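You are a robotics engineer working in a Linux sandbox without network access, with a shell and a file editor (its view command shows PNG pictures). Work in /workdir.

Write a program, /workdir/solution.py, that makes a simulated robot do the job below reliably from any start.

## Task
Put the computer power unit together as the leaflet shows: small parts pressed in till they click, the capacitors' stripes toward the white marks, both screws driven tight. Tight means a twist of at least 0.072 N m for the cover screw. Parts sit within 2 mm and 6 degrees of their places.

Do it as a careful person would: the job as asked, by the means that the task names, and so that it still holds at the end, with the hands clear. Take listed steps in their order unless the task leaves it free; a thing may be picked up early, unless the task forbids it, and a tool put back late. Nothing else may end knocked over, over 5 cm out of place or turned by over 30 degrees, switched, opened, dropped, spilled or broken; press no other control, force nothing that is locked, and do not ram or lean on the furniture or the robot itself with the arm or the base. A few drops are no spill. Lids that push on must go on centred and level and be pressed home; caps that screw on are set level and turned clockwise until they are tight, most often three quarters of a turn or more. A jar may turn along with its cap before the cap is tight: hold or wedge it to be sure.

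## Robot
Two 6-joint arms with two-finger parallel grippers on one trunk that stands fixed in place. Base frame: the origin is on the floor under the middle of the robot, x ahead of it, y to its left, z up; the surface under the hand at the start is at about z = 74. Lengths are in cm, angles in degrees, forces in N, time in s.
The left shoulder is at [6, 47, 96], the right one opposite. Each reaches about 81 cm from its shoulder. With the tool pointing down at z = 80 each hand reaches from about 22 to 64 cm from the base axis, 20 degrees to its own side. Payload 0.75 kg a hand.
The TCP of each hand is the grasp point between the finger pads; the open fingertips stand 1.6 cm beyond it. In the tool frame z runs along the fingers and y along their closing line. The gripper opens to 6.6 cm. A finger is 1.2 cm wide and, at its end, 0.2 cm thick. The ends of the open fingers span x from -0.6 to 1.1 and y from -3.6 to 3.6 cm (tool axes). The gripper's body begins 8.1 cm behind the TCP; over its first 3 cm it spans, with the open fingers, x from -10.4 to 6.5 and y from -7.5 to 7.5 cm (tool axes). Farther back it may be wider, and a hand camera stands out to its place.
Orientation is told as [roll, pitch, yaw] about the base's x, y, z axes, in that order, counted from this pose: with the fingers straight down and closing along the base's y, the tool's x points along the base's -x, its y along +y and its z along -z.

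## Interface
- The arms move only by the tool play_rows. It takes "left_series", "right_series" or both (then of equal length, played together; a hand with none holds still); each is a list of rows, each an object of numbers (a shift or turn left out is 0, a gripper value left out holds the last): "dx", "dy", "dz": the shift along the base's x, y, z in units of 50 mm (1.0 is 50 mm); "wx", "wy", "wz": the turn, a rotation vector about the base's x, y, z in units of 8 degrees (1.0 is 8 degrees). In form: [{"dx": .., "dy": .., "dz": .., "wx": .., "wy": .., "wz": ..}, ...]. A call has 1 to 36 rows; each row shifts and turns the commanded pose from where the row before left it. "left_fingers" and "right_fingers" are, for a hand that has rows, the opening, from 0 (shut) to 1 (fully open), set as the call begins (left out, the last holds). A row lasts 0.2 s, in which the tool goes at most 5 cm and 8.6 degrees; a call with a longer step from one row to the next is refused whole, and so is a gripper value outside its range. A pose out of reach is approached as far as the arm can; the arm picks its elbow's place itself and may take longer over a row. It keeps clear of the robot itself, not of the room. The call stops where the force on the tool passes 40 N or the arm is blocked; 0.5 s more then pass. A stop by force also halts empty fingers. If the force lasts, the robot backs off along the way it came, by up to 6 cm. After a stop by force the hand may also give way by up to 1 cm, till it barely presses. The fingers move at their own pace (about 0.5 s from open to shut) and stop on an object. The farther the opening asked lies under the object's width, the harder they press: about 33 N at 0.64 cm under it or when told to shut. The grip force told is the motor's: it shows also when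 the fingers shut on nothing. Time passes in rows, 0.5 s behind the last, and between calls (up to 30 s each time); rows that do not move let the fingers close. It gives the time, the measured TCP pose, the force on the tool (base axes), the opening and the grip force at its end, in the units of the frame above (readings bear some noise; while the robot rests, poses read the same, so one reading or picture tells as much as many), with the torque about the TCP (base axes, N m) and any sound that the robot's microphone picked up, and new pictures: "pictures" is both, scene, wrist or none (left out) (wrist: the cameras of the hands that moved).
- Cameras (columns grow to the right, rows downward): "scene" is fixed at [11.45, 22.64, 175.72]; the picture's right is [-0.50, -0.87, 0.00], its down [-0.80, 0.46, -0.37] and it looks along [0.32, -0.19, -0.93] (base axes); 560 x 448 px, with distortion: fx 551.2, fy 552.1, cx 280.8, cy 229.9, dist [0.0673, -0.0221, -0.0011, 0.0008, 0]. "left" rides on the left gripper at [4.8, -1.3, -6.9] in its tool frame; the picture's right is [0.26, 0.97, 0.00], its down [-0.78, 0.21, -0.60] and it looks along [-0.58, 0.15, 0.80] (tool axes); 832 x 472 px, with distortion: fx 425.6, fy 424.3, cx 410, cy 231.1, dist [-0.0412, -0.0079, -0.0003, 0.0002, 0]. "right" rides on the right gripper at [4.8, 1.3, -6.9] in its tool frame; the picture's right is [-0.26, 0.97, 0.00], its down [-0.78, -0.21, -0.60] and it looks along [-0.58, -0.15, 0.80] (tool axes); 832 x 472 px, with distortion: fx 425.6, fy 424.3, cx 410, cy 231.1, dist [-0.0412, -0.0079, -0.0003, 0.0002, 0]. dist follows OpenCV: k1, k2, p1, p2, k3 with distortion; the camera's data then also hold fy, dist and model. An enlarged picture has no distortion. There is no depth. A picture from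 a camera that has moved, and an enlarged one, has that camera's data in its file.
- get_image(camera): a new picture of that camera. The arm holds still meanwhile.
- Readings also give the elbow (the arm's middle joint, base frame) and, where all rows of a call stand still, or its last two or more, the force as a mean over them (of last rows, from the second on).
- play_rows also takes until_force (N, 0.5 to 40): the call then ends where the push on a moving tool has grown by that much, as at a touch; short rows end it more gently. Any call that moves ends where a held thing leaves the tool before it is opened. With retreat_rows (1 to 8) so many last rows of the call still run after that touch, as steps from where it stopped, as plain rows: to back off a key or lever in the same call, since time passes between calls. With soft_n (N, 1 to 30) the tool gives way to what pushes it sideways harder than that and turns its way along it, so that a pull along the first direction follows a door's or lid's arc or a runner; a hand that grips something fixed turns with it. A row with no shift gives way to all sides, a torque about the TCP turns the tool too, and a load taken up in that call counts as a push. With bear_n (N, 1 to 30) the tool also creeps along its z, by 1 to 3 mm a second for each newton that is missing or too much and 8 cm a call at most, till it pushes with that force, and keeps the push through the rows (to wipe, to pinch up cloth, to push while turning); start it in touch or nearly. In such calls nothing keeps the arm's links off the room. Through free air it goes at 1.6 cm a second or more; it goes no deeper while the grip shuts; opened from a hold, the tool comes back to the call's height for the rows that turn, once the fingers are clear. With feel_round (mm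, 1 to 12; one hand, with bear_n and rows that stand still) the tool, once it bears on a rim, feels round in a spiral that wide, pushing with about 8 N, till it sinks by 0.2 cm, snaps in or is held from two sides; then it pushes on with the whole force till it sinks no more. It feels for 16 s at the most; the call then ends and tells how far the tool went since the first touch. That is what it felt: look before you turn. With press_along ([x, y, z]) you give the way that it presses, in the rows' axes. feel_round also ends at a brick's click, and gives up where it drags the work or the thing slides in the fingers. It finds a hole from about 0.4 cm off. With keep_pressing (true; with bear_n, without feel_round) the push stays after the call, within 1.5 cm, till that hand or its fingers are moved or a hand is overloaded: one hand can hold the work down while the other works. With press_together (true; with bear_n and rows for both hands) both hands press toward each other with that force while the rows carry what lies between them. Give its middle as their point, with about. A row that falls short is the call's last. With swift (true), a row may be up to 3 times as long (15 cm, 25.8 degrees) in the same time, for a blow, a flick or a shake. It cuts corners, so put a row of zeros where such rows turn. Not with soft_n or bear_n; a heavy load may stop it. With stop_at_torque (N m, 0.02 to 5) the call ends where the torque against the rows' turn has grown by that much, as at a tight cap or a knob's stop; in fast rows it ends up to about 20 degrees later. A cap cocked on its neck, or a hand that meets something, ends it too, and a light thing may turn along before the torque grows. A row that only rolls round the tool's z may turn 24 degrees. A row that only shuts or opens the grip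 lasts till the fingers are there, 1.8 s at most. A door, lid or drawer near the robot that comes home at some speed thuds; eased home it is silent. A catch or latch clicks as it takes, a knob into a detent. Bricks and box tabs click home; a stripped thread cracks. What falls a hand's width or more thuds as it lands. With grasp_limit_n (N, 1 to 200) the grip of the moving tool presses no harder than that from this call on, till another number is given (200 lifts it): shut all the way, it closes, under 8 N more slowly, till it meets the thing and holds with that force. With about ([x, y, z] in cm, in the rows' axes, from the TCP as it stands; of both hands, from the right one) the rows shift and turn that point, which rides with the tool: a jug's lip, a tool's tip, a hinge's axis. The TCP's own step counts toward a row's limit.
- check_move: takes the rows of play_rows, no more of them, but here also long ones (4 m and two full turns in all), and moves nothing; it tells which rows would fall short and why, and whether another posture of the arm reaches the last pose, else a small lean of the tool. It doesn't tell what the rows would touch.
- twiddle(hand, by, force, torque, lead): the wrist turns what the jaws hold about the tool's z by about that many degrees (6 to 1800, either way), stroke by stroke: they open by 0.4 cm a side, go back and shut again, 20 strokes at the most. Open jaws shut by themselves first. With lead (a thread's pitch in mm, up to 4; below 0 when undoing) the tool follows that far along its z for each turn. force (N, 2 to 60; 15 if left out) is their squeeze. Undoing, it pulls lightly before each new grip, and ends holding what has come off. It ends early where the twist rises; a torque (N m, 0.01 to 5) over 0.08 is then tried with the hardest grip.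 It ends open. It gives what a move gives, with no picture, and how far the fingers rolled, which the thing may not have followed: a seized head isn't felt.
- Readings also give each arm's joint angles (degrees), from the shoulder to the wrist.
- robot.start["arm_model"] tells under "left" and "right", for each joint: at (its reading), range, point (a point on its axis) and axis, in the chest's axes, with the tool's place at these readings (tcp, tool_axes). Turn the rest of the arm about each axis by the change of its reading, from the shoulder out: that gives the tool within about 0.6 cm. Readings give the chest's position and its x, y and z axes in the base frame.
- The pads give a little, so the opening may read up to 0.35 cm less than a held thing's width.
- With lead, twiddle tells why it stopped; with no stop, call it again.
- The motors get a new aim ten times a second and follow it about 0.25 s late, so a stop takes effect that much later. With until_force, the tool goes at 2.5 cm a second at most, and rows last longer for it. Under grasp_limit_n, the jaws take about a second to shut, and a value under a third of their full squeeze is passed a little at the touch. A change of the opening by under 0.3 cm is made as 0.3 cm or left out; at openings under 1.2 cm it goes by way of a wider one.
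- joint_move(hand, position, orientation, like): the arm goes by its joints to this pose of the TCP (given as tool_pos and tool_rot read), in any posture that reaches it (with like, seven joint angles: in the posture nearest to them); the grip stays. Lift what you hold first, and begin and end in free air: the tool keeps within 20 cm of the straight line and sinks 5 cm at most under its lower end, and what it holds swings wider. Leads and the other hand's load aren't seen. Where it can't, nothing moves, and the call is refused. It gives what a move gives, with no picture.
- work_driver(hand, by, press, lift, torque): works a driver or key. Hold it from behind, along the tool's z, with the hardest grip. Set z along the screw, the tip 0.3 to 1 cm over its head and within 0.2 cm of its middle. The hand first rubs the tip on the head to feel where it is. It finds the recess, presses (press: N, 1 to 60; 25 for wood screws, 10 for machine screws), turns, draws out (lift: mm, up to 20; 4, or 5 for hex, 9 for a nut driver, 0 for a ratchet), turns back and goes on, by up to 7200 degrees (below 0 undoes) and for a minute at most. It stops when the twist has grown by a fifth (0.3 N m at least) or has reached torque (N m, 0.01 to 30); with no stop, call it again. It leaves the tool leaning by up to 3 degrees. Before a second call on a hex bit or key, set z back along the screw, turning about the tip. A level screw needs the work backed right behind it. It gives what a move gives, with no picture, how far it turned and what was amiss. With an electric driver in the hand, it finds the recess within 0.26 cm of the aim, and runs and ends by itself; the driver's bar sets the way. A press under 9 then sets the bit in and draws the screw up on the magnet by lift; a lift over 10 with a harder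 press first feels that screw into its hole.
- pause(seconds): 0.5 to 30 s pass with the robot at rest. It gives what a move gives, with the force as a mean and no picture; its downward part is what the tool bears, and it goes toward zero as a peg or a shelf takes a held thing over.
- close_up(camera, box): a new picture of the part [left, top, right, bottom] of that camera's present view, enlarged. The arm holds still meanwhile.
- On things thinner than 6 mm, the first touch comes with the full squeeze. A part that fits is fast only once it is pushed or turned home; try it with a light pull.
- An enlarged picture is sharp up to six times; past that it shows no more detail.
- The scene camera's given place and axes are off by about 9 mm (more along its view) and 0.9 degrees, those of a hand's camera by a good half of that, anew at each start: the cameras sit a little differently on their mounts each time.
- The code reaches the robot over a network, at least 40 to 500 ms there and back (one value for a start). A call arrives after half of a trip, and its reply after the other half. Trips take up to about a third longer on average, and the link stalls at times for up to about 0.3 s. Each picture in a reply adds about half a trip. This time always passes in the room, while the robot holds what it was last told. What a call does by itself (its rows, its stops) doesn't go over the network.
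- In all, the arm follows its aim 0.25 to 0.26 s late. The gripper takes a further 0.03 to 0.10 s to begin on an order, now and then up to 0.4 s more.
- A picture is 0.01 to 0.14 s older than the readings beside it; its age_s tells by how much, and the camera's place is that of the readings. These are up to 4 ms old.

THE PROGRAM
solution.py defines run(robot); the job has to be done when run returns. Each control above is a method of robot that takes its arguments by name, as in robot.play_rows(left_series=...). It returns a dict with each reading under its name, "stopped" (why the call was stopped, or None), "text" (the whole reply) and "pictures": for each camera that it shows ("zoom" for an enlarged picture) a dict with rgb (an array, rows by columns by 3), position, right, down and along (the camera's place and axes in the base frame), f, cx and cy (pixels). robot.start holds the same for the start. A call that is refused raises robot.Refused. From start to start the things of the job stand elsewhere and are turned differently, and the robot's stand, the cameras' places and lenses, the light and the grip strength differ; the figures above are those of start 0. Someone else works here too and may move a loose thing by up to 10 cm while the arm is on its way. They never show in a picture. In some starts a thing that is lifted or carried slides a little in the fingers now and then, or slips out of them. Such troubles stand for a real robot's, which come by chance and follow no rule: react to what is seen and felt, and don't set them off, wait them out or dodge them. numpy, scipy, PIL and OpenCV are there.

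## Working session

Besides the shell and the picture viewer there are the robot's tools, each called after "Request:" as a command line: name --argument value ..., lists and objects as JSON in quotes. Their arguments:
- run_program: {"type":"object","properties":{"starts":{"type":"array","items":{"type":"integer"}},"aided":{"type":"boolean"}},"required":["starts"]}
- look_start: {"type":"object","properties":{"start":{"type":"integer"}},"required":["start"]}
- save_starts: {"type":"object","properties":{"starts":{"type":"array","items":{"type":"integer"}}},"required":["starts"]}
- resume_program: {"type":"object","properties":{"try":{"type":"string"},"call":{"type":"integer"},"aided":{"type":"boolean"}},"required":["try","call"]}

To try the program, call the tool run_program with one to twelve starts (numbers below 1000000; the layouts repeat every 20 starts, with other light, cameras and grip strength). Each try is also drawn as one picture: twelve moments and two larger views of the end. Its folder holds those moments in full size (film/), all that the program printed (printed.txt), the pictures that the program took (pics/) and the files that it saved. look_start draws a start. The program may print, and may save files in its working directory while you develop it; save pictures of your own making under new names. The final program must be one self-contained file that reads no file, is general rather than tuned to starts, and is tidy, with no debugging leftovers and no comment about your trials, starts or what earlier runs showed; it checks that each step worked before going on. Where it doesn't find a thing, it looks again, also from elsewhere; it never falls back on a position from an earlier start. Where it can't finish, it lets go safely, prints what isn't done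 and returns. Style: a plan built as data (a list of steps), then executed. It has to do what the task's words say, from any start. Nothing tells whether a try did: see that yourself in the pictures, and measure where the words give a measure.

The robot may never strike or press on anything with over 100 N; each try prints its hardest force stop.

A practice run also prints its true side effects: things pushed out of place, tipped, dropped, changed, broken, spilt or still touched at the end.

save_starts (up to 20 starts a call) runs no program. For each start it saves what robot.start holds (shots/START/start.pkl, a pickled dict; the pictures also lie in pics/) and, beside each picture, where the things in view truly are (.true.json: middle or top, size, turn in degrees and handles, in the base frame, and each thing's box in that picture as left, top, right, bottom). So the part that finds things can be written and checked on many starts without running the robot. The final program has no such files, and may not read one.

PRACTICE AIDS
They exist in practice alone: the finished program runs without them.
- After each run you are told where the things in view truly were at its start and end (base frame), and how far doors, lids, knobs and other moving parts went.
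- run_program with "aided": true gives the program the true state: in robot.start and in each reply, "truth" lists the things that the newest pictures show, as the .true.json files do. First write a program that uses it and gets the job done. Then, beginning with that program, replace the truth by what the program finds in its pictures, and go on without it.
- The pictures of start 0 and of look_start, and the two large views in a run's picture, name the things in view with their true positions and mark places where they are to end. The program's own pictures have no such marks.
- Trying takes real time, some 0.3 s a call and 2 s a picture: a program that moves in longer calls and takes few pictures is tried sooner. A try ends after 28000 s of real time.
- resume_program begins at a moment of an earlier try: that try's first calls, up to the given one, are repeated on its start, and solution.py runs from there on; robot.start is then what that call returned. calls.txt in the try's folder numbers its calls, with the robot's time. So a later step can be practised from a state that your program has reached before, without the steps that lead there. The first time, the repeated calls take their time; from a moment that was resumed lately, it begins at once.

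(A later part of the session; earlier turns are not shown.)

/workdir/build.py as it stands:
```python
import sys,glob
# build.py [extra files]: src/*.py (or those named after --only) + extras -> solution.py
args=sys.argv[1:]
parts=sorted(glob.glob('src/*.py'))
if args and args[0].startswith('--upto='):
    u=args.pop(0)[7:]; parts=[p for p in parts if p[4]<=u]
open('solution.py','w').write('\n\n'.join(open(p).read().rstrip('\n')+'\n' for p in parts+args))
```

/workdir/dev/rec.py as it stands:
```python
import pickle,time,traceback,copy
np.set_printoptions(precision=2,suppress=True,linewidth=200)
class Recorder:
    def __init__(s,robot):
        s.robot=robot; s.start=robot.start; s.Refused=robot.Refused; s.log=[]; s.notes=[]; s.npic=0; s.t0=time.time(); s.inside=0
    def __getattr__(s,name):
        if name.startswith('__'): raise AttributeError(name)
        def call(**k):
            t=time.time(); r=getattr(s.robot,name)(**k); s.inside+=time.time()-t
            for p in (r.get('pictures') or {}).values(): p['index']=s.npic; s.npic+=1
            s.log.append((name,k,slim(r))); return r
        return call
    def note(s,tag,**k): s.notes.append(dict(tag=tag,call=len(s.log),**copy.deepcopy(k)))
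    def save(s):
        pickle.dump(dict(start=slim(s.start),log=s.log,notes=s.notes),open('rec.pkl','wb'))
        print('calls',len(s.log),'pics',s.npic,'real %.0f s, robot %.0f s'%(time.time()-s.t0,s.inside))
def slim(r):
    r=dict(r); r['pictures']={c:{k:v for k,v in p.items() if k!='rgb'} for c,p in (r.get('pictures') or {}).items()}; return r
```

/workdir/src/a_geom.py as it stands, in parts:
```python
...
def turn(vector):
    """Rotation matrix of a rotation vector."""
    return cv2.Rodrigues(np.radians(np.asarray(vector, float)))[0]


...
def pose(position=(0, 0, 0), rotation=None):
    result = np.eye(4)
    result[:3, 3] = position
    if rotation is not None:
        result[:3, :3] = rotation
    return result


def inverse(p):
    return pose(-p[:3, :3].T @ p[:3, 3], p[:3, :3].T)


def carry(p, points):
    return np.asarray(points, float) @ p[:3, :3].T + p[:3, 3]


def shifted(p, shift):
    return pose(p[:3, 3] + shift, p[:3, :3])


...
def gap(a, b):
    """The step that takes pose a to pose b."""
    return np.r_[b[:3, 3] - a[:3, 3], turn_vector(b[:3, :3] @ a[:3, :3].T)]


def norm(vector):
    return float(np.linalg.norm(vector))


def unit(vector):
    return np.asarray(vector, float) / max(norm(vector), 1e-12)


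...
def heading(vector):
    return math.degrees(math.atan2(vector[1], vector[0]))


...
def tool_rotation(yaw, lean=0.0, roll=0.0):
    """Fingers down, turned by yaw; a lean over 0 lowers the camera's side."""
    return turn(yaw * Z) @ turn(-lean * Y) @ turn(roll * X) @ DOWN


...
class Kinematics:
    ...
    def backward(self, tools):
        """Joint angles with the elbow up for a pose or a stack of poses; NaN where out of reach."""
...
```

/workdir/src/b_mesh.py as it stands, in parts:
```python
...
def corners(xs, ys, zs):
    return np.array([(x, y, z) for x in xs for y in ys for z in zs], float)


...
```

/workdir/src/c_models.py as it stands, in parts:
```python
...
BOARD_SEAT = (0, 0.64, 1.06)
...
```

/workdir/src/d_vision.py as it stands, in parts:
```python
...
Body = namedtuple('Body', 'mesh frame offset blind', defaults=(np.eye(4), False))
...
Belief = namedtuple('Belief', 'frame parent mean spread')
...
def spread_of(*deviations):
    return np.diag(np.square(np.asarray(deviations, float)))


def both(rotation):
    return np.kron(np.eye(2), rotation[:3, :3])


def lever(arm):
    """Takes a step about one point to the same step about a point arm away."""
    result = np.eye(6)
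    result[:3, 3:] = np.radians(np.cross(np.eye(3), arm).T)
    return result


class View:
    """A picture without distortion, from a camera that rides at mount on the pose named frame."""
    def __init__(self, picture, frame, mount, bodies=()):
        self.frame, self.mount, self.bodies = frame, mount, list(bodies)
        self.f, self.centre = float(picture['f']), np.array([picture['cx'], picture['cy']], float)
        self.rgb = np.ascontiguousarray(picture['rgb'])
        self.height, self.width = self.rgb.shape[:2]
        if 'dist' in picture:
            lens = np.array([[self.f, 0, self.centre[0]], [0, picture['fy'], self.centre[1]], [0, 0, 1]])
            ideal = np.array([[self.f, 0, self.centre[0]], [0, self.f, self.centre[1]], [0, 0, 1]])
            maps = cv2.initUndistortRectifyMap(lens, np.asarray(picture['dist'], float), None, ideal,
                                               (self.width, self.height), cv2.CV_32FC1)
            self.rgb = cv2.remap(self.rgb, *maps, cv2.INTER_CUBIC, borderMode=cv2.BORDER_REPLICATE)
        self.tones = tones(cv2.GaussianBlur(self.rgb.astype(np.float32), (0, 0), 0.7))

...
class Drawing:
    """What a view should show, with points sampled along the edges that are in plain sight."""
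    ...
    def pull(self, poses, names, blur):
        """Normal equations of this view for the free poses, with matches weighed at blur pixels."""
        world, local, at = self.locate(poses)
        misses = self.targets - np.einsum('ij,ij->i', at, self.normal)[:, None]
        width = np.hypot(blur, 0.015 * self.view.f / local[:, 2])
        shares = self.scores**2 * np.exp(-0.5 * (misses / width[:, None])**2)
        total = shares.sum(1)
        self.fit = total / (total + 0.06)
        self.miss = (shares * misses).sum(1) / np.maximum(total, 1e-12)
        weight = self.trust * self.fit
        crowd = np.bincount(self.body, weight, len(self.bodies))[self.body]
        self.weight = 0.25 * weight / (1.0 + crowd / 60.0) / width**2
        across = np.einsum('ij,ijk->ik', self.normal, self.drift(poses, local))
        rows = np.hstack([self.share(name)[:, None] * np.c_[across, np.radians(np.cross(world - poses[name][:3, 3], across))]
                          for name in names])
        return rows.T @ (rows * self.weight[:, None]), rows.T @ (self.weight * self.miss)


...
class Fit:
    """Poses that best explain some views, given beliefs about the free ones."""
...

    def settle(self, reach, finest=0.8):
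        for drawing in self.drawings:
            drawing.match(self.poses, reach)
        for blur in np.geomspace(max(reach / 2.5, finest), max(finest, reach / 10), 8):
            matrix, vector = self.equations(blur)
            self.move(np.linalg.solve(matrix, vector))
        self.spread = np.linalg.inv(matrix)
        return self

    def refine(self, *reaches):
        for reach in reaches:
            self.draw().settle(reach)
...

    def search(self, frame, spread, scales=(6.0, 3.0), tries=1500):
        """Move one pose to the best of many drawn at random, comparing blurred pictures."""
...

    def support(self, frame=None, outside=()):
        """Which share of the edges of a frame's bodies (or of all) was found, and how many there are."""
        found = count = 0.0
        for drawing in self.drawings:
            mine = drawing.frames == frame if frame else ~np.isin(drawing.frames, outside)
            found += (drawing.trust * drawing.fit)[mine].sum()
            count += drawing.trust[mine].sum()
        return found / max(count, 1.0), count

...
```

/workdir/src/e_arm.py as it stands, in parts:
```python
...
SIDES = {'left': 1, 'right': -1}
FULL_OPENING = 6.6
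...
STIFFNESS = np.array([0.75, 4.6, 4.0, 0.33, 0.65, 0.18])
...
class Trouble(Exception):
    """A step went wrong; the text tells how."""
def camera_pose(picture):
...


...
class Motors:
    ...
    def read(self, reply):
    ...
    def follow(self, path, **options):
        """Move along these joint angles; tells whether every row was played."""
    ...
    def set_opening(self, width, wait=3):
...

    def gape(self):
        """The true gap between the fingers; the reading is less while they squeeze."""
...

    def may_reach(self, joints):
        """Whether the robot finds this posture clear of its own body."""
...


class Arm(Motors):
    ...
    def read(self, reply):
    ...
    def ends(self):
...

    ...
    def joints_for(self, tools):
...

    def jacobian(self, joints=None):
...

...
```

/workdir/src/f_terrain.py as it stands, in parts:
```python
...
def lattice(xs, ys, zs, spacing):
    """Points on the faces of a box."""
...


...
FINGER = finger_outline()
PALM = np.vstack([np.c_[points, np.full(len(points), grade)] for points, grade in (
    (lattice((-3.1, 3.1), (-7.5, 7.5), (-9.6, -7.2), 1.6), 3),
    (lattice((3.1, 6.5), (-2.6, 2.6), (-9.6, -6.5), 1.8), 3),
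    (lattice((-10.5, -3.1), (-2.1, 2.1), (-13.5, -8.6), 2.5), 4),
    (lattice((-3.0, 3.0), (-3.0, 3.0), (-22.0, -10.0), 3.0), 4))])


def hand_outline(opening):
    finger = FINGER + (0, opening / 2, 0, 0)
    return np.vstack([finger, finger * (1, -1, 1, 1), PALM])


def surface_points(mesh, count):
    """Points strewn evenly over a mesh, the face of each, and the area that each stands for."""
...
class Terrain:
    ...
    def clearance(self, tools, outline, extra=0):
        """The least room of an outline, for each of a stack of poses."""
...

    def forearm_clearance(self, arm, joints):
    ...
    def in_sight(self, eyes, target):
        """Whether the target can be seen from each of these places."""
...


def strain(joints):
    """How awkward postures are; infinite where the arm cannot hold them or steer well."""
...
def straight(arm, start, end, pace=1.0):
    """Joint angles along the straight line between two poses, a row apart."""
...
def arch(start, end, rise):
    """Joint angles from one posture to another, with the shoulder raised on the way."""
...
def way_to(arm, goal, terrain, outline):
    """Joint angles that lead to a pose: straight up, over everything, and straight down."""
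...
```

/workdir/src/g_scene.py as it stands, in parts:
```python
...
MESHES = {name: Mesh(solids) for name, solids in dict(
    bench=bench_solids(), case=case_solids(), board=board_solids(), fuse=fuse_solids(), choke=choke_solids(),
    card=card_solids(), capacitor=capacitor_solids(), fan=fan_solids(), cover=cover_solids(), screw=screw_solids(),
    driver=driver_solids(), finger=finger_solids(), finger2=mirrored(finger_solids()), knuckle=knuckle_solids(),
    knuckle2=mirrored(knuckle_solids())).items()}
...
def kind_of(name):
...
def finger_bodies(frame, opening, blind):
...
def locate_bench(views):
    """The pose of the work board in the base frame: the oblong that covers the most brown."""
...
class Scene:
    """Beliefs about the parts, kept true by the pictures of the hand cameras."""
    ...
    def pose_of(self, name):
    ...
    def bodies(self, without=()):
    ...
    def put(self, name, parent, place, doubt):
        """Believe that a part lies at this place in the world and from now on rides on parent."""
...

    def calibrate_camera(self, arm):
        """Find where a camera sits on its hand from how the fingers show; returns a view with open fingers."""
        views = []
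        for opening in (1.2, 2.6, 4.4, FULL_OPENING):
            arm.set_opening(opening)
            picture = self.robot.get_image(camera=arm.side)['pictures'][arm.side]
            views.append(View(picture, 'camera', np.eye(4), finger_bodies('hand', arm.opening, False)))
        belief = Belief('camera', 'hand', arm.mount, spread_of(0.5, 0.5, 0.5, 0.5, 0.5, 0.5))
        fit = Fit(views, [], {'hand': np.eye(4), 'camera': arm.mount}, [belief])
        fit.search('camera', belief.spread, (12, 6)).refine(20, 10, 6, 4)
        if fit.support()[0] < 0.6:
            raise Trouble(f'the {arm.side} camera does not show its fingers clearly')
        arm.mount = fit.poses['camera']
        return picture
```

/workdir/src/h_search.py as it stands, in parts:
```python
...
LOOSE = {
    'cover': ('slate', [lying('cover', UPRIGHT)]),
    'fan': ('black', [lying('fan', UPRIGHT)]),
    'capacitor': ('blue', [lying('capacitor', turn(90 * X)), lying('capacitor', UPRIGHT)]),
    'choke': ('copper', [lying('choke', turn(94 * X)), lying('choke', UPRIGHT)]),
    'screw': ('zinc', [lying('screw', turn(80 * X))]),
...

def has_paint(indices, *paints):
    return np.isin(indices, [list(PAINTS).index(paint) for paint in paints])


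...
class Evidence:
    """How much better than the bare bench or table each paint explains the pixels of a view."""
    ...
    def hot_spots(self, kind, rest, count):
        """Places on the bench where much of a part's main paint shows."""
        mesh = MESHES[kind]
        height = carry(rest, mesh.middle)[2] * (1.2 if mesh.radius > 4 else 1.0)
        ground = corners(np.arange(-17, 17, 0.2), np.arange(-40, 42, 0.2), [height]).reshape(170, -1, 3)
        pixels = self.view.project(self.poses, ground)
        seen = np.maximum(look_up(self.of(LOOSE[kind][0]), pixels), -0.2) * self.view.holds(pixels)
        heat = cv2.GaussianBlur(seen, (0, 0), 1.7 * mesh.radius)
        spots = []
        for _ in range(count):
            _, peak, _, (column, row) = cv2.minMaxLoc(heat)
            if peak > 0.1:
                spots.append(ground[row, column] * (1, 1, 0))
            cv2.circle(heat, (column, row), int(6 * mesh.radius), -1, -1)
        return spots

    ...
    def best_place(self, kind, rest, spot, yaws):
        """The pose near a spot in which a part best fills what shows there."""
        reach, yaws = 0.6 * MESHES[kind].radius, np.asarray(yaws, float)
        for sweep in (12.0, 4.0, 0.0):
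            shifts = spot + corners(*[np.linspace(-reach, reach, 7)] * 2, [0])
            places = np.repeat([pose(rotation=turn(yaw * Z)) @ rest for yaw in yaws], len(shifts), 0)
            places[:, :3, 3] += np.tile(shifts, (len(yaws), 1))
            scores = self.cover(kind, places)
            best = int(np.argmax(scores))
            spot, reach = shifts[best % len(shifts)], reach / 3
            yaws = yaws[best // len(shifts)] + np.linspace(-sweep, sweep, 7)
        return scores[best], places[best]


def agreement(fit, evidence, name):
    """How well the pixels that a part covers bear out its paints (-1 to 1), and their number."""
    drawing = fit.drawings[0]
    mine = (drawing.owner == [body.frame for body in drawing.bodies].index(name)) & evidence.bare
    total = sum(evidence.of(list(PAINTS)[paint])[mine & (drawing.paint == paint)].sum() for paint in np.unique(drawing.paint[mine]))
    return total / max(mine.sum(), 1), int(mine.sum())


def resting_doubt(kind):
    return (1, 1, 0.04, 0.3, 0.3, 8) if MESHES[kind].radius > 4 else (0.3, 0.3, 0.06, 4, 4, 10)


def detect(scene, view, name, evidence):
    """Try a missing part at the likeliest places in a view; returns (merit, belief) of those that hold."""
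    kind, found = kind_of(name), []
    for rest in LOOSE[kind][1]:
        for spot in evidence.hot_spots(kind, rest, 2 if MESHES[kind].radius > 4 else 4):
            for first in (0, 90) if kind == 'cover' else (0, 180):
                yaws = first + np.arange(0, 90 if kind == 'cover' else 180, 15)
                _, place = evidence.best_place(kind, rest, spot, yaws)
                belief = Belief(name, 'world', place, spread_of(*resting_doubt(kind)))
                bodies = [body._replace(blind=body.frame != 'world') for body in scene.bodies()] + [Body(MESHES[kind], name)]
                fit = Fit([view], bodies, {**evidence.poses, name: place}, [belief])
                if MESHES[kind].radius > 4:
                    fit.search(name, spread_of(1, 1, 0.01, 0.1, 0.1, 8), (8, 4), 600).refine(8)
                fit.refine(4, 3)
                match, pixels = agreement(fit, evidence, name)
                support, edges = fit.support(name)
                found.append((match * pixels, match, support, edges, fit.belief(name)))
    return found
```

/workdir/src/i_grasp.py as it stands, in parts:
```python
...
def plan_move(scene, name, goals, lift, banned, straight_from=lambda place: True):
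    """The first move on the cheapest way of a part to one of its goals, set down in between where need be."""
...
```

```bash
cd /workdir; python3 - <<'E'
s=open('src/f_terrain.py').read()
i=s.index("PALM = "); j=s.index("def hand_outline")
s=s[:i]+'''PALM = np.vstack([np.c_[points, np.full(len(points), grade)] for points, grade in (
    (lattice((-3.1, 3.1), (-7.5, 7.5), (-9.6, -7.2), 1.6), 3),
    (lattice((3.1, 6.5), (-2.6, 2.6), (-9.6, -6.9), 1.8), 3),
    (lattice((-2.1, 2.1), (-2.1, 2.1), (-2.3, 0), 1.5) @ turn(-25 * Y) + (-8.25, 0, -10.4), 3),
    (lattice((-3.0, 3.0), (-3.0, 3.0), (-22.0, -10.0), 3.0), 4))])


'''+s[j:]
open('src/f_terrain.py','w').write(s)

s=open('src/d_vision.py').read()
s=s.replace("""    def settle(self, reach, finest=0.8):
        for drawing in self.drawings:
            drawing.match(self.poses, reach)
""","""    def settle(self, reach, finest=0.8):
        for drawing in self.drawings:
            drawing.match(self.poses, reach * drawing.view.zoom)
""").replace("width = np.hypot(blur, 0.015 * self.view.f / local[:, 2])","width = np.hypot(blur * self.view.zoom, 0.015 * self.view.f / local[:, 2])")
s=s.replace("        self.height, self.width = self.rgb.shape[:2]\n","        self.height, self.width = self.rgb.shape[:2]\n        self.zoom = math.sqrt(self.f / 425)\n")
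s=s.replace("""    def support(self, frame=None, outside=()):
        \"\"\"Which share of the edges of a frame's bodies (or of all) was found, and how many there are.\"\"\"
        found = count = 0.0
        for drawing in self.drawings:
            mine = drawing.frames == frame if frame else ~np.isin(drawing.frames, outside)
""","""    def support(self, *frames):
        \"\"\"Which share of the edges of some frames' bodies (or of all) was found, and how many there are.\"\"\"
        found = count = 0.0
        for drawing in self.drawings:
            mine = np.isin(drawing.frames, frames, invert=not frames)
""")
open('src/d_vision.py','w').write(s)

s=open('src/g_scene.py').read()
s=s.replace('''    def calibrate_camera(self, arm):''','''    def look(self, arm, around=None, wide=True, held=None):
        """Bring the beliefs in line with new pictures: a wide one, and one enlarged around some points."""
        views = [self.view(arm)] * wide if wide else []
        if around is not None:
            views.append(self.view(arm, around))
        fit, doubt = self.fit(arm, views), arm.belief().spread
        if np.trace(doubt[:3, :3]) > 0.3**2:
            fit.search(arm.side, doubt, (8, 4))
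        fit.refine(10, 6, 4)
        if not self.registered(fit):
            fit = self.fit(arm, views).search(arm.side, 9 * doubt, (8, 4)).refine(10, 6, 4)
        if held and fit.support(held)[0] < 0.55:
            slack = both(fit.poses[arm.side]) @ spread_of(0.25, 0.03, 0.25, 2, 12, 2) @ both(fit.poses[arm.side]).T
            again = Fit(views, fit.bodies, fit.poses, fit.beliefs).search(held, slack, (12, 6)).refine(8, 5, 4)
            fit = max(fit, again, key=lambda candidate: candidate.support(held)[0])
        if self.registered(fit):
            self.adopt(arm, fit)
        return fit

    @staticmethod
    def registered(fit):
        share, count = fit.support('world', 'case', 'board')
        return share > 0.5 or count < 40

    def outline_of(self, name, margin=0.0, place=None):
        """The corners of a box around a part."""
        points = MESHES[kind_of(name)].points
        return carry(self.pose_of(name) if place is None else place, corners(*zip(points.min(0) - margin, points.max(0) + margin)))

    def calibrate_camera(self, arm):''').replace("views = [self.view(arm)] * wide if wide else []","views = [self.view(arm)] if wide else []")
s=s.replace("""        arm.mount = fit.poses['camera']
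        return picture
""","""        arm.mount = fit.poses['camera']
        return picture

    def register(self, arm, picture):
        \"\"\"Find the work board in an arm's first picture, and with it the arm's place in the world.\"\"\"
        own = View(picture, 'base', arm.reading @ arm.mount)
        fixed = self.robot.get_image(camera='scene')['pictures']['scene']
        fixed = View(fixed, 'base', camera_pose(fixed))
        stands = [other.ends()[0] for other in self.arms.values() if other.errors.any()]
        stands += [inverse(locate_bench(views)) for views in ([own], [own, fixed], [fixed])]
        view, tries = View(picture, arm.side, arm.mount, finger_bodies(arm.side, arm.opening, True)), []
        for arm.stand in stands:
            fit = self.fit(arm, [view]).search(arm.side, arm.belief().spread, (16, 8, 4)).refine(12, 8, 5, 4)
            tries.append((fit.support()[0] * (fit.support()[1] > 150), arm.stand, fit))
            if tries[-1][0] > 0.7:
                break
        support, arm.stand, fit = max(tries, key=lambda entry: entry[0])
        if support < 0.58:
            raise Trouble(f'the {arm.side} camera does not show the work board')
        self.adopt(arm, fit)
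        return fit
""")
open('src/g_scene.py','w').write(s)

s=open('src/h_search.py').read()
i=s.index("def detect(")
s=s[:i]+'''def evidence_in(scene, view, without=()):
    poses = scene.poses()
    return Evidence(Drawing(view, scene.bodies(without), poses), poses)


def sightings(scene, evidence, name, rest, spot):
    """The ways in which a part may rest near a spot, each fitted to the picture, the best first."""
    kind, found = kind_of(name), []
    others = [body._replace(blind=body.frame != 'world') for body in scene.bodies([name])]
    for yaws in np.arange(0, 180 if kind == 'cover' else 360, 15).reshape(2, -1):
        place = evidence.best_place(kind, rest, spot, yaws)
        belief = Belief(name, 'world', place, spread_of(*resting_doubt(kind)))
        fit = Fit([evidence.view], others + [Body(MESHES[kind], name)], {**evidence.poses, name: place}, [belief])
        if is_big(kind):
            fit.search(name, spread_of(1, 1, 0.01, 0.1, 0.1, 8), (8, 4), 600).refine(8)
        fit.refine(5, 3)
        match, area = agreement(fit, evidence, name)
        found.append(Sighting(match, area, *fit.support(name), fit.belief(name)))
    return sorted(found, key=merit, reverse=True)


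def merit(sighting):
    return sighting.match * sighting.area * sighting.support


def plausible(sighting, kind, strict):
    middle = carry(sighting.belief.mean, MESHES[kind].middle)
    enough = sighting.area > (0.45 if strict else 0.2) * MESHES[kind].radius**2 * (0.5 if is_big(kind) else 1.0)
    return (enough and abs(middle[0]) < 19 and abs(middle[1]) < 42 and sighting.match > (0.55 if strict else 0.4)
            and sighting.support > (0.66 if strict else 0.5) and sighting.edges > (35 if strict else 6))


def spot_part(scene, arm, view, name):
    """Look for a missing part in a view, and confirm it enlarged; tells whether it was found."""
    kind, evidence = kind_of(name), evidence_in(scene, view)
    rests = LOOSE[kind][1]
    hunches = [sightings(scene, evidence, name, rest, spot)[0] for rest in rests
               for spot in evidence.hot_spots(kind, rest, 2 if is_big(kind) else 4)]
    tried = []
    for hunch in sorted(hunches, key=merit, reverse=True):
        spot = carry(hunch.belief.mean, MESHES[kind].middle) * (1, 1, 0)
        if not plausible(hunch, kind, False) or any(norm(spot - other) < 1.5 for other in tried):
            continue
        tried.append(spot)
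        close = evidence_in(scene, scene.view(arm, scene.outline_of(name, 2.0, hunch.belief.mean)))
        best = max((sightings(scene, close, name, rest, spot)[0] for rest in rests), key=merit)
        if plausible(best, kind, True):
            scene.beliefs[name] = best.belief._replace(spread=best.belief.spread + spread_of(0.15, 0.15, 0.02, 0.5, 0.5, 1))
            return True
    return False
'''
s=s.replace("""            best = int(np.argmax(scores))
            spot, reach""","""            best = int(np.argmax(scores))
            spot, reach""").replace("return scores[best], places[best]","return places[best]")
s=s.replace('''    """How well the pixels that a part covers bear out its paints (-1 to 1), and their number."""
    drawing = fit.drawings[0]
''','''    """How well the pixels that a part covers bear out its paints (-1 to 1), and their area in square cm."""
    drawing = next(drawing for drawing in fit.drawings if drawing.view is evidence.view)
''').replace("return total / max(mine.sum(), 1), int(mine.sum())","return total / max(evidence.weights[mine].sum(), 1), float(np.square(drawing.depth[mine] / drawing.view.f).sum())")
s=s.replace("if mesh.radius > 4 else 1.0)","if is_big(kind) else 1.0)").replace("if MESHES[kind].radius > 4 else (0.3","if is_big(kind) else (0.3")
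s=s.replace("def has_paint(","""Sighting = namedtuple('Sighting', 'match area support edges belief')


def is_big(kind):
    return MESHES[kind].radius > 4


def has_paint(""").replace("0.04)}\n\n\nSighting","0.04)}\nSighting")
open('src/h_search.py','w').write(s)
E
cat > src/j_skills.py <<'E'
# ---------------------------------------------------------------- moving about and looking round

PARKED = pose((28, 48, 110), tool_rotation(0))
OVERVIEWS = [pose((25, 20, 113), tool_rotation(-15, -10)), pose((30, 16, 112), tool_rotation(-5, -5))]
SURVEY_SPOTS = {'left': [(7, 30), (-8, 28), (10, 8), (-9, 6)], 'right': [(-9, -6), (10, -8), (9, -30), (-7, -22)]}
LOOSE_PARTS = ['cover', 'fan', 'capacitor 1', 'capacitor 2', 'choke', 'screw 1', 'screw 2']
VIEW_ROTATIONS = np.array([tool_rotation(yaw, lean, roll) for yaw in range(-180, 180, 20)
                           for lean in (-36, -24, -12, 0, 12, 24, 36) for roll in (-15, 0, 15)])


def for_side(tool, side):
    """A pose of the left hand in the base frame, mirrored where it is for the right one."""
    mirror = np.diag([1, SIDES[side], 1, 1])
    return mirror @ tool @ mirror


def swing_high(arm, tool):
    """Go to a pose in the base frame that lies high over the table, before anything is known."""
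    raised = arm.kinematics.backward(shifted(arm.reading, max(0.0, 106 - arm.reading[2, 3]) * Z))
    raised = raised if np.isfinite(raised).all() else arm.joints - (0, 10, 0, 0, 0, 0)
    if not arm.follow([*arch(arm.joints, raised, 0), *arch(raised, arm.kinematics.backward(for_side(tool, arm.side)), 3)]):
        raise Trouble(f'the {arm.side} arm cannot move freely')


def held_by(scene, arm):
    return next((name for name, belief in scene.beliefs.items() if belief.parent == arm.side), None)


def travel(scene, arm, goal, opening=None):
    """Take a hand to a pose by a way that is clear, once the other hand has left the bench."""
    for other in scene.arms.values():
        if other is not arm:
            park(scene, other)
    carry_to(scene, arm, goal, opening)


def park(scene, arm):
    if norm(gap(arm.reading, for_side(PARKED, arm.side))[:3]) > 8:
        carry_to(scene, arm, arm.ends()[0] @ for_side(PARKED, arm.side))


def carry_to(scene, arm, goal, opening=None):
    outline, held = hand_outline(arm.opening), held_by(scene, arm)
    if opening is not None:
        outline = np.vstack([outline, hand_outline(opening)[:2 * len(FINGER)]])
    if held:
        mesh = MESHES[kind_of(held)]
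        points = carry(scene.beliefs[held].mean, surface_points(mesh, int(45 * mesh.radius))[0])
        outline = np.vstack([outline, np.c_[points, np.ones(len(points))]])
    path = way_to(arm, goal, scene.terrain(arm), outline)
    if path is None:
        raise Trouble(f'the {arm.side} hand finds no clear way')
    fingers = {} if opening is None else {arm.side + '_fingers': min(opening / FULL_OPENING, 1.0)}
    if not arm.follow(path, **fingers):
        raise Trouble(f'the {arm.side} hand was stopped on its way')


def viewpoints(scene, arm, target, distance, slant=Z):
    """Poses from which a hand's camera sees a point from about the slant's direction, the handiest first."""
    terrain, ray = scene.terrain(arm), unit((PAD_MIDDLE, 0, FINGER_END) - arm.mount[:3, 3])
    tools = np.tile(np.eye(4), (len(VIEW_ROTATIONS), 1, 1))
    tools[:, :3, :3] = VIEW_ROTATIONS
    tools[:, :3, 3] = target - VIEW_ROTATIONS @ (arm.mount[:3, 3] + distance * ray)
    joints, askew = arm.joints_for(tools), np.degrees(np.arccos(np.clip(-VIEW_ROTATIONS @ ray @ unit(slant), -1, 1)))
    cost = strain(joints) + (askew / 18)**2 + 0.004 * np.abs(joints - arm.joints).sum(1)
    fine = np.flatnonzero(np.isfinite(cost))
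    fine = fine[(terrain.clearance(tools[fine], hand_outline(FULL_OPENING), 3) > 0)
                & (terrain.forearm_clearance(arm, joints[fine]) > 0)]
    if scene.surveyed:
        fine = fine[terrain.in_sight((tools[fine] @ arm.mount)[:, :3, 3], target)]
    return [(cost[k], arm, tools[k]) for k in fine[np.argsort(cost[fine])][:4]]


def go_and_see(scene, arms, target, distance, slant=Z):
    """Bring the handiest of these hands to where it sees a point; returns that arm, or None."""
    choices = [choice for arm in arms for choice in viewpoints(scene, arm, np.asarray(target, float), distance, slant)]
    for _, arm, tool in sorted(choices, key=lambda choice: choice[0]):
        if arm.may_reach(arm.joints_for(tool)):
            travel(scene, arm, tool, FULL_OPENING)
            return arm
    return None


def missing(scene):
    return [name for name in LOOSE_PARTS if name not in scene.beliefs]


def spot_missing(scene, arm, fit):
    if scene.registered(fit):
        given_up = set()
        for name in missing(scene):
            if kind_of(name) not in given_up and not spot_part(scene, arm, fit.views[0], name):
                given_up.add(kind_of(name))


def get_bearings(scene):
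    """Calibrate each hand's camera high over the bench and find the bench with it."""
    for arm in scene.arms.values():
        if arm.side == 'right':
            swing_high(arm, PARKED)
    for arm in scene.arms.values():
        for tool in OVERVIEWS:
            swing_high(arm, tool)
            try:
                fit = scene.register(arm, scene.calibrate_camera(arm))
                break
            except Trouble:
                if tool is OVERVIEWS[-1]:
                    raise
        spot_missing(scene, arm, fit)
        for x, y in SURVEY_SPOTS[arm.side]:
            if go_and_see(scene, [arm], (x, y, 0), 27):
                spot_missing(scene, arm, scene.look(arm))
        park(scene, arm)
    scene.surveyed = True


# ---------------------------------------------------------------- handling


def tip_error(arm, goal, point):
    """The step that is left to the goal, for a point given in the tool's axes."""
    return gap(arm.tool() @ pose(point), goal @ pose(point))


def glide(arm, goal, pace=0.5):
    """Move the hand straight to a pose nearby."""
    path = straight(arm, arm.tool(), goal, pace)
    if not np.isfinite(path).all():
        raise Trouble(f'the {arm.side} hand cannot reach that far')
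    return arm.follow(path)


def trim(arm, goal, point, tolerance):
    """Bring a point of the hand over its goal. The last millimetres are made with the wrist, which is finest."""
    for _ in range(7):
        error = tip_error(arm, goal, point)
        if norm(error[:2]) > 0.3 or abs(error[2]) > 0.25 or norm(error[3:]) > 1.5:
            if not glide(arm, goal):
                break
        elif norm(error[:2]) > tolerance:
            weights = np.array([1, 1, 0.15, 0.02, 0.02, 0.05])
            wrist = (lever(arm.tool()[:3, :3] @ point) @ arm.jacobian())[:, 3:]
            step = np.linalg.lstsq(wrist * weights[:, None], error * weights, rcond=None)[0]
            arm.follow([arm.joints + np.r_[0, 0, 0, 0.8 * step]])
        else:
            break
    return tip_error(arm, goal, point)


def widest_opening(scene, arm, tool, grasp, most, terrain):
    for play in np.arange(most, LEAST_PLAY, -0.1):
        opening = min(grasp.width + 2 * play, FULL_OPENING)
        raised = hand_outline(opening) - np.outer(hand_outline(opening)[:, 3] == 0, (0, 0, 0.16, 0))
        if terrain.clearance(tool[None], raised, 1)[0] > 0:
            return opening
    return min(grasp.width + 2 * LEAST_PLAY, FULL_OPENING)


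def pick(scene, arm, name, grasp):
    """Take a part and lift it clear of its place."""
    def goal():
        return scene.pose_of(name) @ grasp.tool

    pinch = carry(inverse(grasp.tool), grasp.point)
    opening = widest_opening(scene, arm, goal(), grasp, 0.8, scene.terrain(arm))
    travel(scene, arm, shifted(goal(), 3.5 * Z), opening)
    for height, wide in ((1.2, True), (0.0, False)):
        fit = scene.look(arm, scene.outline_of(name, 2.5), wide)
        if fit.support(name)[0] < 0.5:
            raise Trouble(f'the {name} is not where it was')
        glide(arm, shifted(goal(), (height + 0.25) * Z))
        error = trim(arm, shifted(goal(), height * Z), pinch, 0.06)
    print('  pick error', error, 'opening', opening)
    arm.set_opening(0.0, 5)
    print('  grip', arm.opening, arm.reply[arm.side + '_finger_force'])
    if not -0.45 < arm.opening - grasp.width < 0.25 or arm.opening < 0.05:
        raise Trouble(f'the fingers did not close on the {name}')
    before = inverse(arm.tool()) @ scene.pose_of(name)
    middle = carry(before, grasp.point)
    rotation = turn(np.degrees(np.cross(before[:3, :3] @ grasp.axis, Y))) @ before[:3, :3]
    in_hand = pose(middle * (1, 0, 1) - rotation @ grasp.point, rotation)
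    scene.beliefs[name] = Belief(name, arm.side, in_hand, grip_doubt(in_hand, pinch, 1.0))
    if not glide(arm, shifted(arm.tool(), 3.0 * Z)):
        raise Trouble(f'the {name} does not come up')


def grip_doubt(in_hand, pinch, scale):
    """How far a part may have shifted between the fingers, and turned about where they pinch it."""
    to_origin = lever(in_hand[:3, 3] - pinch)
    return to_origin @ spread_of(*(scale * np.array([0.08, 0.03, 0.08, 0.7, 3.0, 0.7]))) @ to_origin.T


def see_held(scene, arm, name, pinch, around, wide):
    """Look at a held part together with what lies around its goal."""
    belief = scene.beliefs[name]
    scene.beliefs[name] = belief._replace(spread=belief.spread + grip_doubt(belief.mean, pinch, 0.7))
    fit = scene.look(arm, np.vstack([scene.outline_of(name, 0.5), around]), wide, held=name)
    print('  held', name, np.array(fit.support(name)), gap(belief.mean, scene.beliefs[name].mean), 'bg', np.array(fit.support('world', 'case', 'board')))
    return fit
E
sed -i 's/return widened/return widened/' src/h_search.py
cat > dev/hooks.py <<'E'
def instrument(robot):
    old=Scene.adopt
    def adopt(S,arm,fit):
        robot.note('look',side=arm.side,poses=fit.poses,before=S.poses(),mount=arm.mount,gape=arm.gape(),pics=[v.index for v in fit.views],support={n:fit.support(n) for n in fit.poses},parents={n:b.parent for n,b in S.beliefs.items()})
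        old(S,arm,fit)
    Scene.adopt=adopt
    init=View.__init__
    def vinit(v,picture,*a,**k): init(v,picture,*a,**k); v.index=picture.get('index')
    View.__init__=vinit
def snapshot(S,tag):
    st=dict(beliefs={n:tuple(b) for n,b in S.beliefs.items()},extra={k:v for k,v in vars(S).items() if k not in('robot','arms','beliefs')},
            arms={s:{k:v for k,v in vars(a).items() if k not in('robot','kinematics','reply')} for s,a in S.arms.items()},
            wide={s:{k:(v[:0] if k=='rgb' and 0 else v) for k,v in S.robot.start['pictures'][s].items() if k!='rgb'} for s in S.arms})
    S.robot.note('snap',name=tag,state=st); print('SNAP',tag,'call',len(S.robot.log)+S.robot.base,flush=True)
def restore(robot,st):
    robot.start=dict(robot.start); robot.start['pictures']={s:dict(p,rgb=np.zeros((472,832,3),np.uint8)) for s,p in st['wide'].items()}
    S=Scene(robot); S.beliefs={n:Belief(*b) for n,b in st['beliefs'].items()}; vars(S).update(st['extra'])
    for s,a in S.arms.items(): vars(a).update(st['arms'][s])
    return S
Recorder.base=0
E
cat > dev/x5.py <<'E'
def run(robot):
    robot=Recorder(robot); instrument(robot)
    try:
        S=Scene(robot); get_bearings(S); print('missing',missing(S))
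        for n in S.beliefs: print(n,carry(S.pose_of(n),MESHES[kind_of(n)].middle),'%.0f'%heading(S.pose_of(n)[:3,0]),end='; ')
        snapshot(S,'surveyed')
        seat=S.pose_of('case')@pose(BOARD_SEAT)
        m,c=plan_move(S,'board',seat[None],8.9,[]); a=m.arm; pinch=carry(inverse(m.grasp.tool),m.grasp.point)
        pick(S,a,'board',m.grasp); see_held(S,a,'board',pinch,np.zeros((0,3)),True)
        snapshot(S,'picked')
        goal=lambda dy,dz: shifted(S.pose_of('case')@pose(BOARD_SEAT),(0,dy,dz))@inverse(S.beliefs['board'].mean)
        pt=lambda: S.beliefs['board'].mean[:3,3]
        travel(S,a,goal(-0.5,8.6))
        for dy,dz,lk in ((-0.5,8.0,1),(-0.5,6.2,1),(0.1,4.8,0),(0.1,2.5,1),(0,1.3,1),(0,0.8,0),(0,0.5,0),(0,0.2,0),(0,0,0),(0,-0.2,1)):
            glide(a,goal(dy,dz)); e0=tip_error(a,goal(dy,dz),pt())
            if lk and dz>0: see_held(S,a,'board',pinch,S.outline_of('case'),False)
            e=trim(a,goal(dy,dz),pt(),0.05) if dz>1 else e0
            print(dz,'e0',e0[:3],'e',e,'F',a.force,a.clicks)
        see_held(S,a,'board',pinch,S.outline_of('case'),False); print('rel',gap(S.pose_of('case')@pose(BOARD_SEAT),S.pose_of('board')))
        q0=a.joints+a.lead; J=(lever(a.tool()[:3,:3]@pinch)@a.jacobian())[:3]
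        for F in (4,8,12,16,20,0):
            ok=a.play([q0+np.degrees(J).T@(0,0,-F)/100/STIFFNESS]*3); print(F,ok,tip_error(a,goal(0,0),pt()),a.force,a.clicks)
            if not ok: break
        print(a.reply['text'][-400:])
        see_held(S,a,'board',pinch,S.outline_of('case'),False); print('rel',gap(S.pose_of('case')@pose(BOARD_SEAT),S.pose_of('board')))
        a.set_opening(4.0); S.put('board','case',S.pose_of('board'),(.1,.1,.1,1,1,1)); glide(a,shifted(a.tool(),5*Z)); S.look(a,S.outline_of('board'))
        print('rel',gap(S.pose_of('case')@pose(BOARD_SEAT),S.pose_of('board'))); snapshot(S,'board')
    except Exception: traceback.print_exc()
    robot.save()
E
python3 build.py dev/rec.py dev/hooks.py dev/x5.py; python3 -c "import solution"
```

```text
(no output)
```

Request:
run_program --starts '[0]' --aided true

```text
start 0: the program ran to its end; ended at 231 s after 138 calls; force stops 0; side effects: none; picture: runs/014_start0/film.png
truly, at the start (base frame, cm): supply board middle [48.5, 22.6, 78.6], turned -90.0 degrees; case fan middle [35.4, 37.4, 79.2], turned 164.0 degrees; supply cover middle [47.4, -17.9, 79.8], turned 69.0 degrees; ceramic fuse middle [31.0, 22.5, 76.3], turned -90.0 degrees; copper choke middle [43.6, 37.6, 75.8], turned -58.0 degrees; control card middle [31.0, 32.0, 77.8], turned -90.0 degrees; capacitor middle [32.5, -3.2, 76.3], turned 76.0 degrees; capacitor middle [52.4, 41.1, 76.3], turned -55.0 degrees; cover screw middle [37.7, -4.1, 75.5], turned -167.0 degrees; cover screw middle [35.2, -19.8, 75.5], turned 155.0 degrees; cross screwdriver middle [33.8, -25.9, 85.4], turned -115.0 degrees; steel supply case middle [43.5, 5.4, 79.3], turned -90.0 degrees; brown work board middle [42.5, 5.5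, 78.3], turned -90.0 degrees; power unit leaflet middle [72.1, 3.7, 87.3], turned -86.0 degrees
truly, at the end (base frame, cm): supply board middle [43.4, 6.3, 78.3], turned -90.0 degrees; case fan middle [35.4, 37.4, 79.2], turned 164.0 degrees; supply cover middle [47.4, -17.9, 79.8], turned 69.0 degrees; copper choke middle [43.6, 37.6, 75.8], turned -58.0 degrees; control card middle [31.0, 32.0, 77.8], turned -90.0 degrees; capacitor middle [32.5, -3.2, 76.3], turned 76.0 degrees; capacitor middle [52.4, 41.1, 76.3], turned -55.0 degrees; cover screw middle [37.7, -4.1, 75.5], turned -167.0 degrees; cover screw middle [35.2, -19.8, 75.5], turned 155.0 degrees; steel supply case middle [43.5, 5.4, 79.3], turned -90.0 degrees; brown work board middle [42.5, 5.5, 78.3], turned -90.0 degrees; power unit leaflet middle [72.1, 3.7, 87.3], turned -86.0 degrees; cross screwdriver middle [33.8, -25.9, 85.4], turned -115.0 degrees
  0.73 1566.65] [ 0.    0.02 -0.04 -0.11  0.08  0.18] bg [   0.75 2214.6 ]
SNAP picked call 82
  held board [  0.72 781.5 ] [-0.    0.    0.    0.03 -0.05  0.01] bg [   0.75 1110.85]
8.0 e0 [-0.21 -0.12  0.15] e [-0.06  0.14 -0.18  0.22  0.13  0.1 ] F [ 13.4 -14.5  -4. ] 0
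  held board [  0.72 801.3 ] [-0.    0.    0.    0.04 -0.02 -0.  ] bg [   0.76 1135.1 ]
6.2 e0 [ 0.03  0.03 -0.42] e [-0.12  0.11 -0.22  0.09  0.51  0.1 ] F [-3.   4.1 -1.1] 0
4.8 e0 [-0.02  0.11  0.22] e [-0.13  0.02  0.04  0.41  0.26  0.02] F [ 4.9 -7.  -6.5] 0
  held board [  0.72 771.1 ] [ 0.    0.   -0.   -0.   -0.01 -0.03] bg [   0.73 1061.3 ]
2.5 e0 [ 0.49 -0.2   0.14] e [ 0.3  -0.28  0.24 -0.54 -0.64  0.06] F [ 2.7 -2.6 -5.3] 0
  held board [  0.73 767.3 ] [ 0.01 -0.   -0.    0.07  0.13 -0.08] bg [   0.72 1006.1 ]
1.3 e0 [-0.02 -0.17  0.11] e [ 0.01 -0.03  0.18  0.13 -0.15 -0.14] F [-7.2  7.8 -0.5] 0
0.8 e0 [-0.15  0.17 -0.35] e [-0.15  0.17 -0.35  0.52  0.37  0.16] F [ 0.1  1.5 -0.8] 0
0.5 e0 [ 0.15  0.04 -0.17] e [ 0.15  0.04 -0.17  0.11  0.27 -0.05] F [-6.5  9.1  0. ] 0
0.2 e0 [ 0.15  0.03 -0.45] e [ 0.15  0.03 -0.45  0.22  0.07 -0.06] F [-7.5  5.   1.1] 0
0 e0 [ 0.13  0.02 -0.42] e [ 0.13  0.02 -0.42  0.32 -0.02  0.03] F [-8.3  6.7  0.1] 0
-0.2 e0 [ 0.18  0.02 -0.42] e [ 0.18  0.02 -0.42  0.23 -0.22 -0.07] F [-10.    9.4   0.1] 0
  held board [  0.74 763.55] [ 0.01  0.    0.   -0.02  0.1  -0.06] bg [  0.73 997.  ]
rel [-0.14  0.04  0.19 -0.24  0.21 -0.11]
4 True [ 0.13 -0.03 -0.06  0.24 -0.21  0.11] [-4.39  2.56  4.12] 0
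8 True [ 0.13 -0.02 -0.04  0.14 -0.11  0.21] [ 2.08 -5.96  8.35] 0
12 True [ 0.13 -0.02 -0.04  0.24 -0.11  0.21] [ 6.32 -9.8  12.16] 0
16 True [ 0.12 -0.02 -0.04  0.24 -0.01  0.2 ] [ 6.66 -9.42 14.81] 0
20 True [ 0.12 -0.01 -0.03  0.34 -0.    0.2 ] [ 4.7  -7.53 18.46] 0
0 True [ 0.12 -0.03 -0.05  0.24 -0.    0.1 ] [-0.09 -2.33  0.8 ] 0
.2, 0.2, 0.2]
right_mean force: [0.15, -0.04, 0.31]
right_moment: [-0.01, -0.02, -0.05]
right_gripper_width: 6.6
right_finger_force: 0.0
right_joint angles: [-5.7, -25.7, 0.0, 104.4, 3.3, 101.9, -6.2]
right_elbow: [-1.59, -46.18, 125.6]
left joints allow a turn about the tool's z of: [310.0, -30.0]
chest position: [-0.01, 0.02, 96.01]
chest axes: [[1.0, 0.0, 0.0], [0.0, 1.0, 0.0], [0.0, 0.0, 1.0]]
  held board [  0.74 781.35] [-0.01 -0.01 -0.01  0.09 -0.17 -0.  ] bg [   0.74 1036.6 ]
rel [-0.11  0.04  0.06 -0.08 -0.03 -0.16]
rel [-0.08  0.05  0.04  0.25  0.35 -0.01]
SNAP board call 138
calls 138 pics 46 real 191 s, robot 164 s
```

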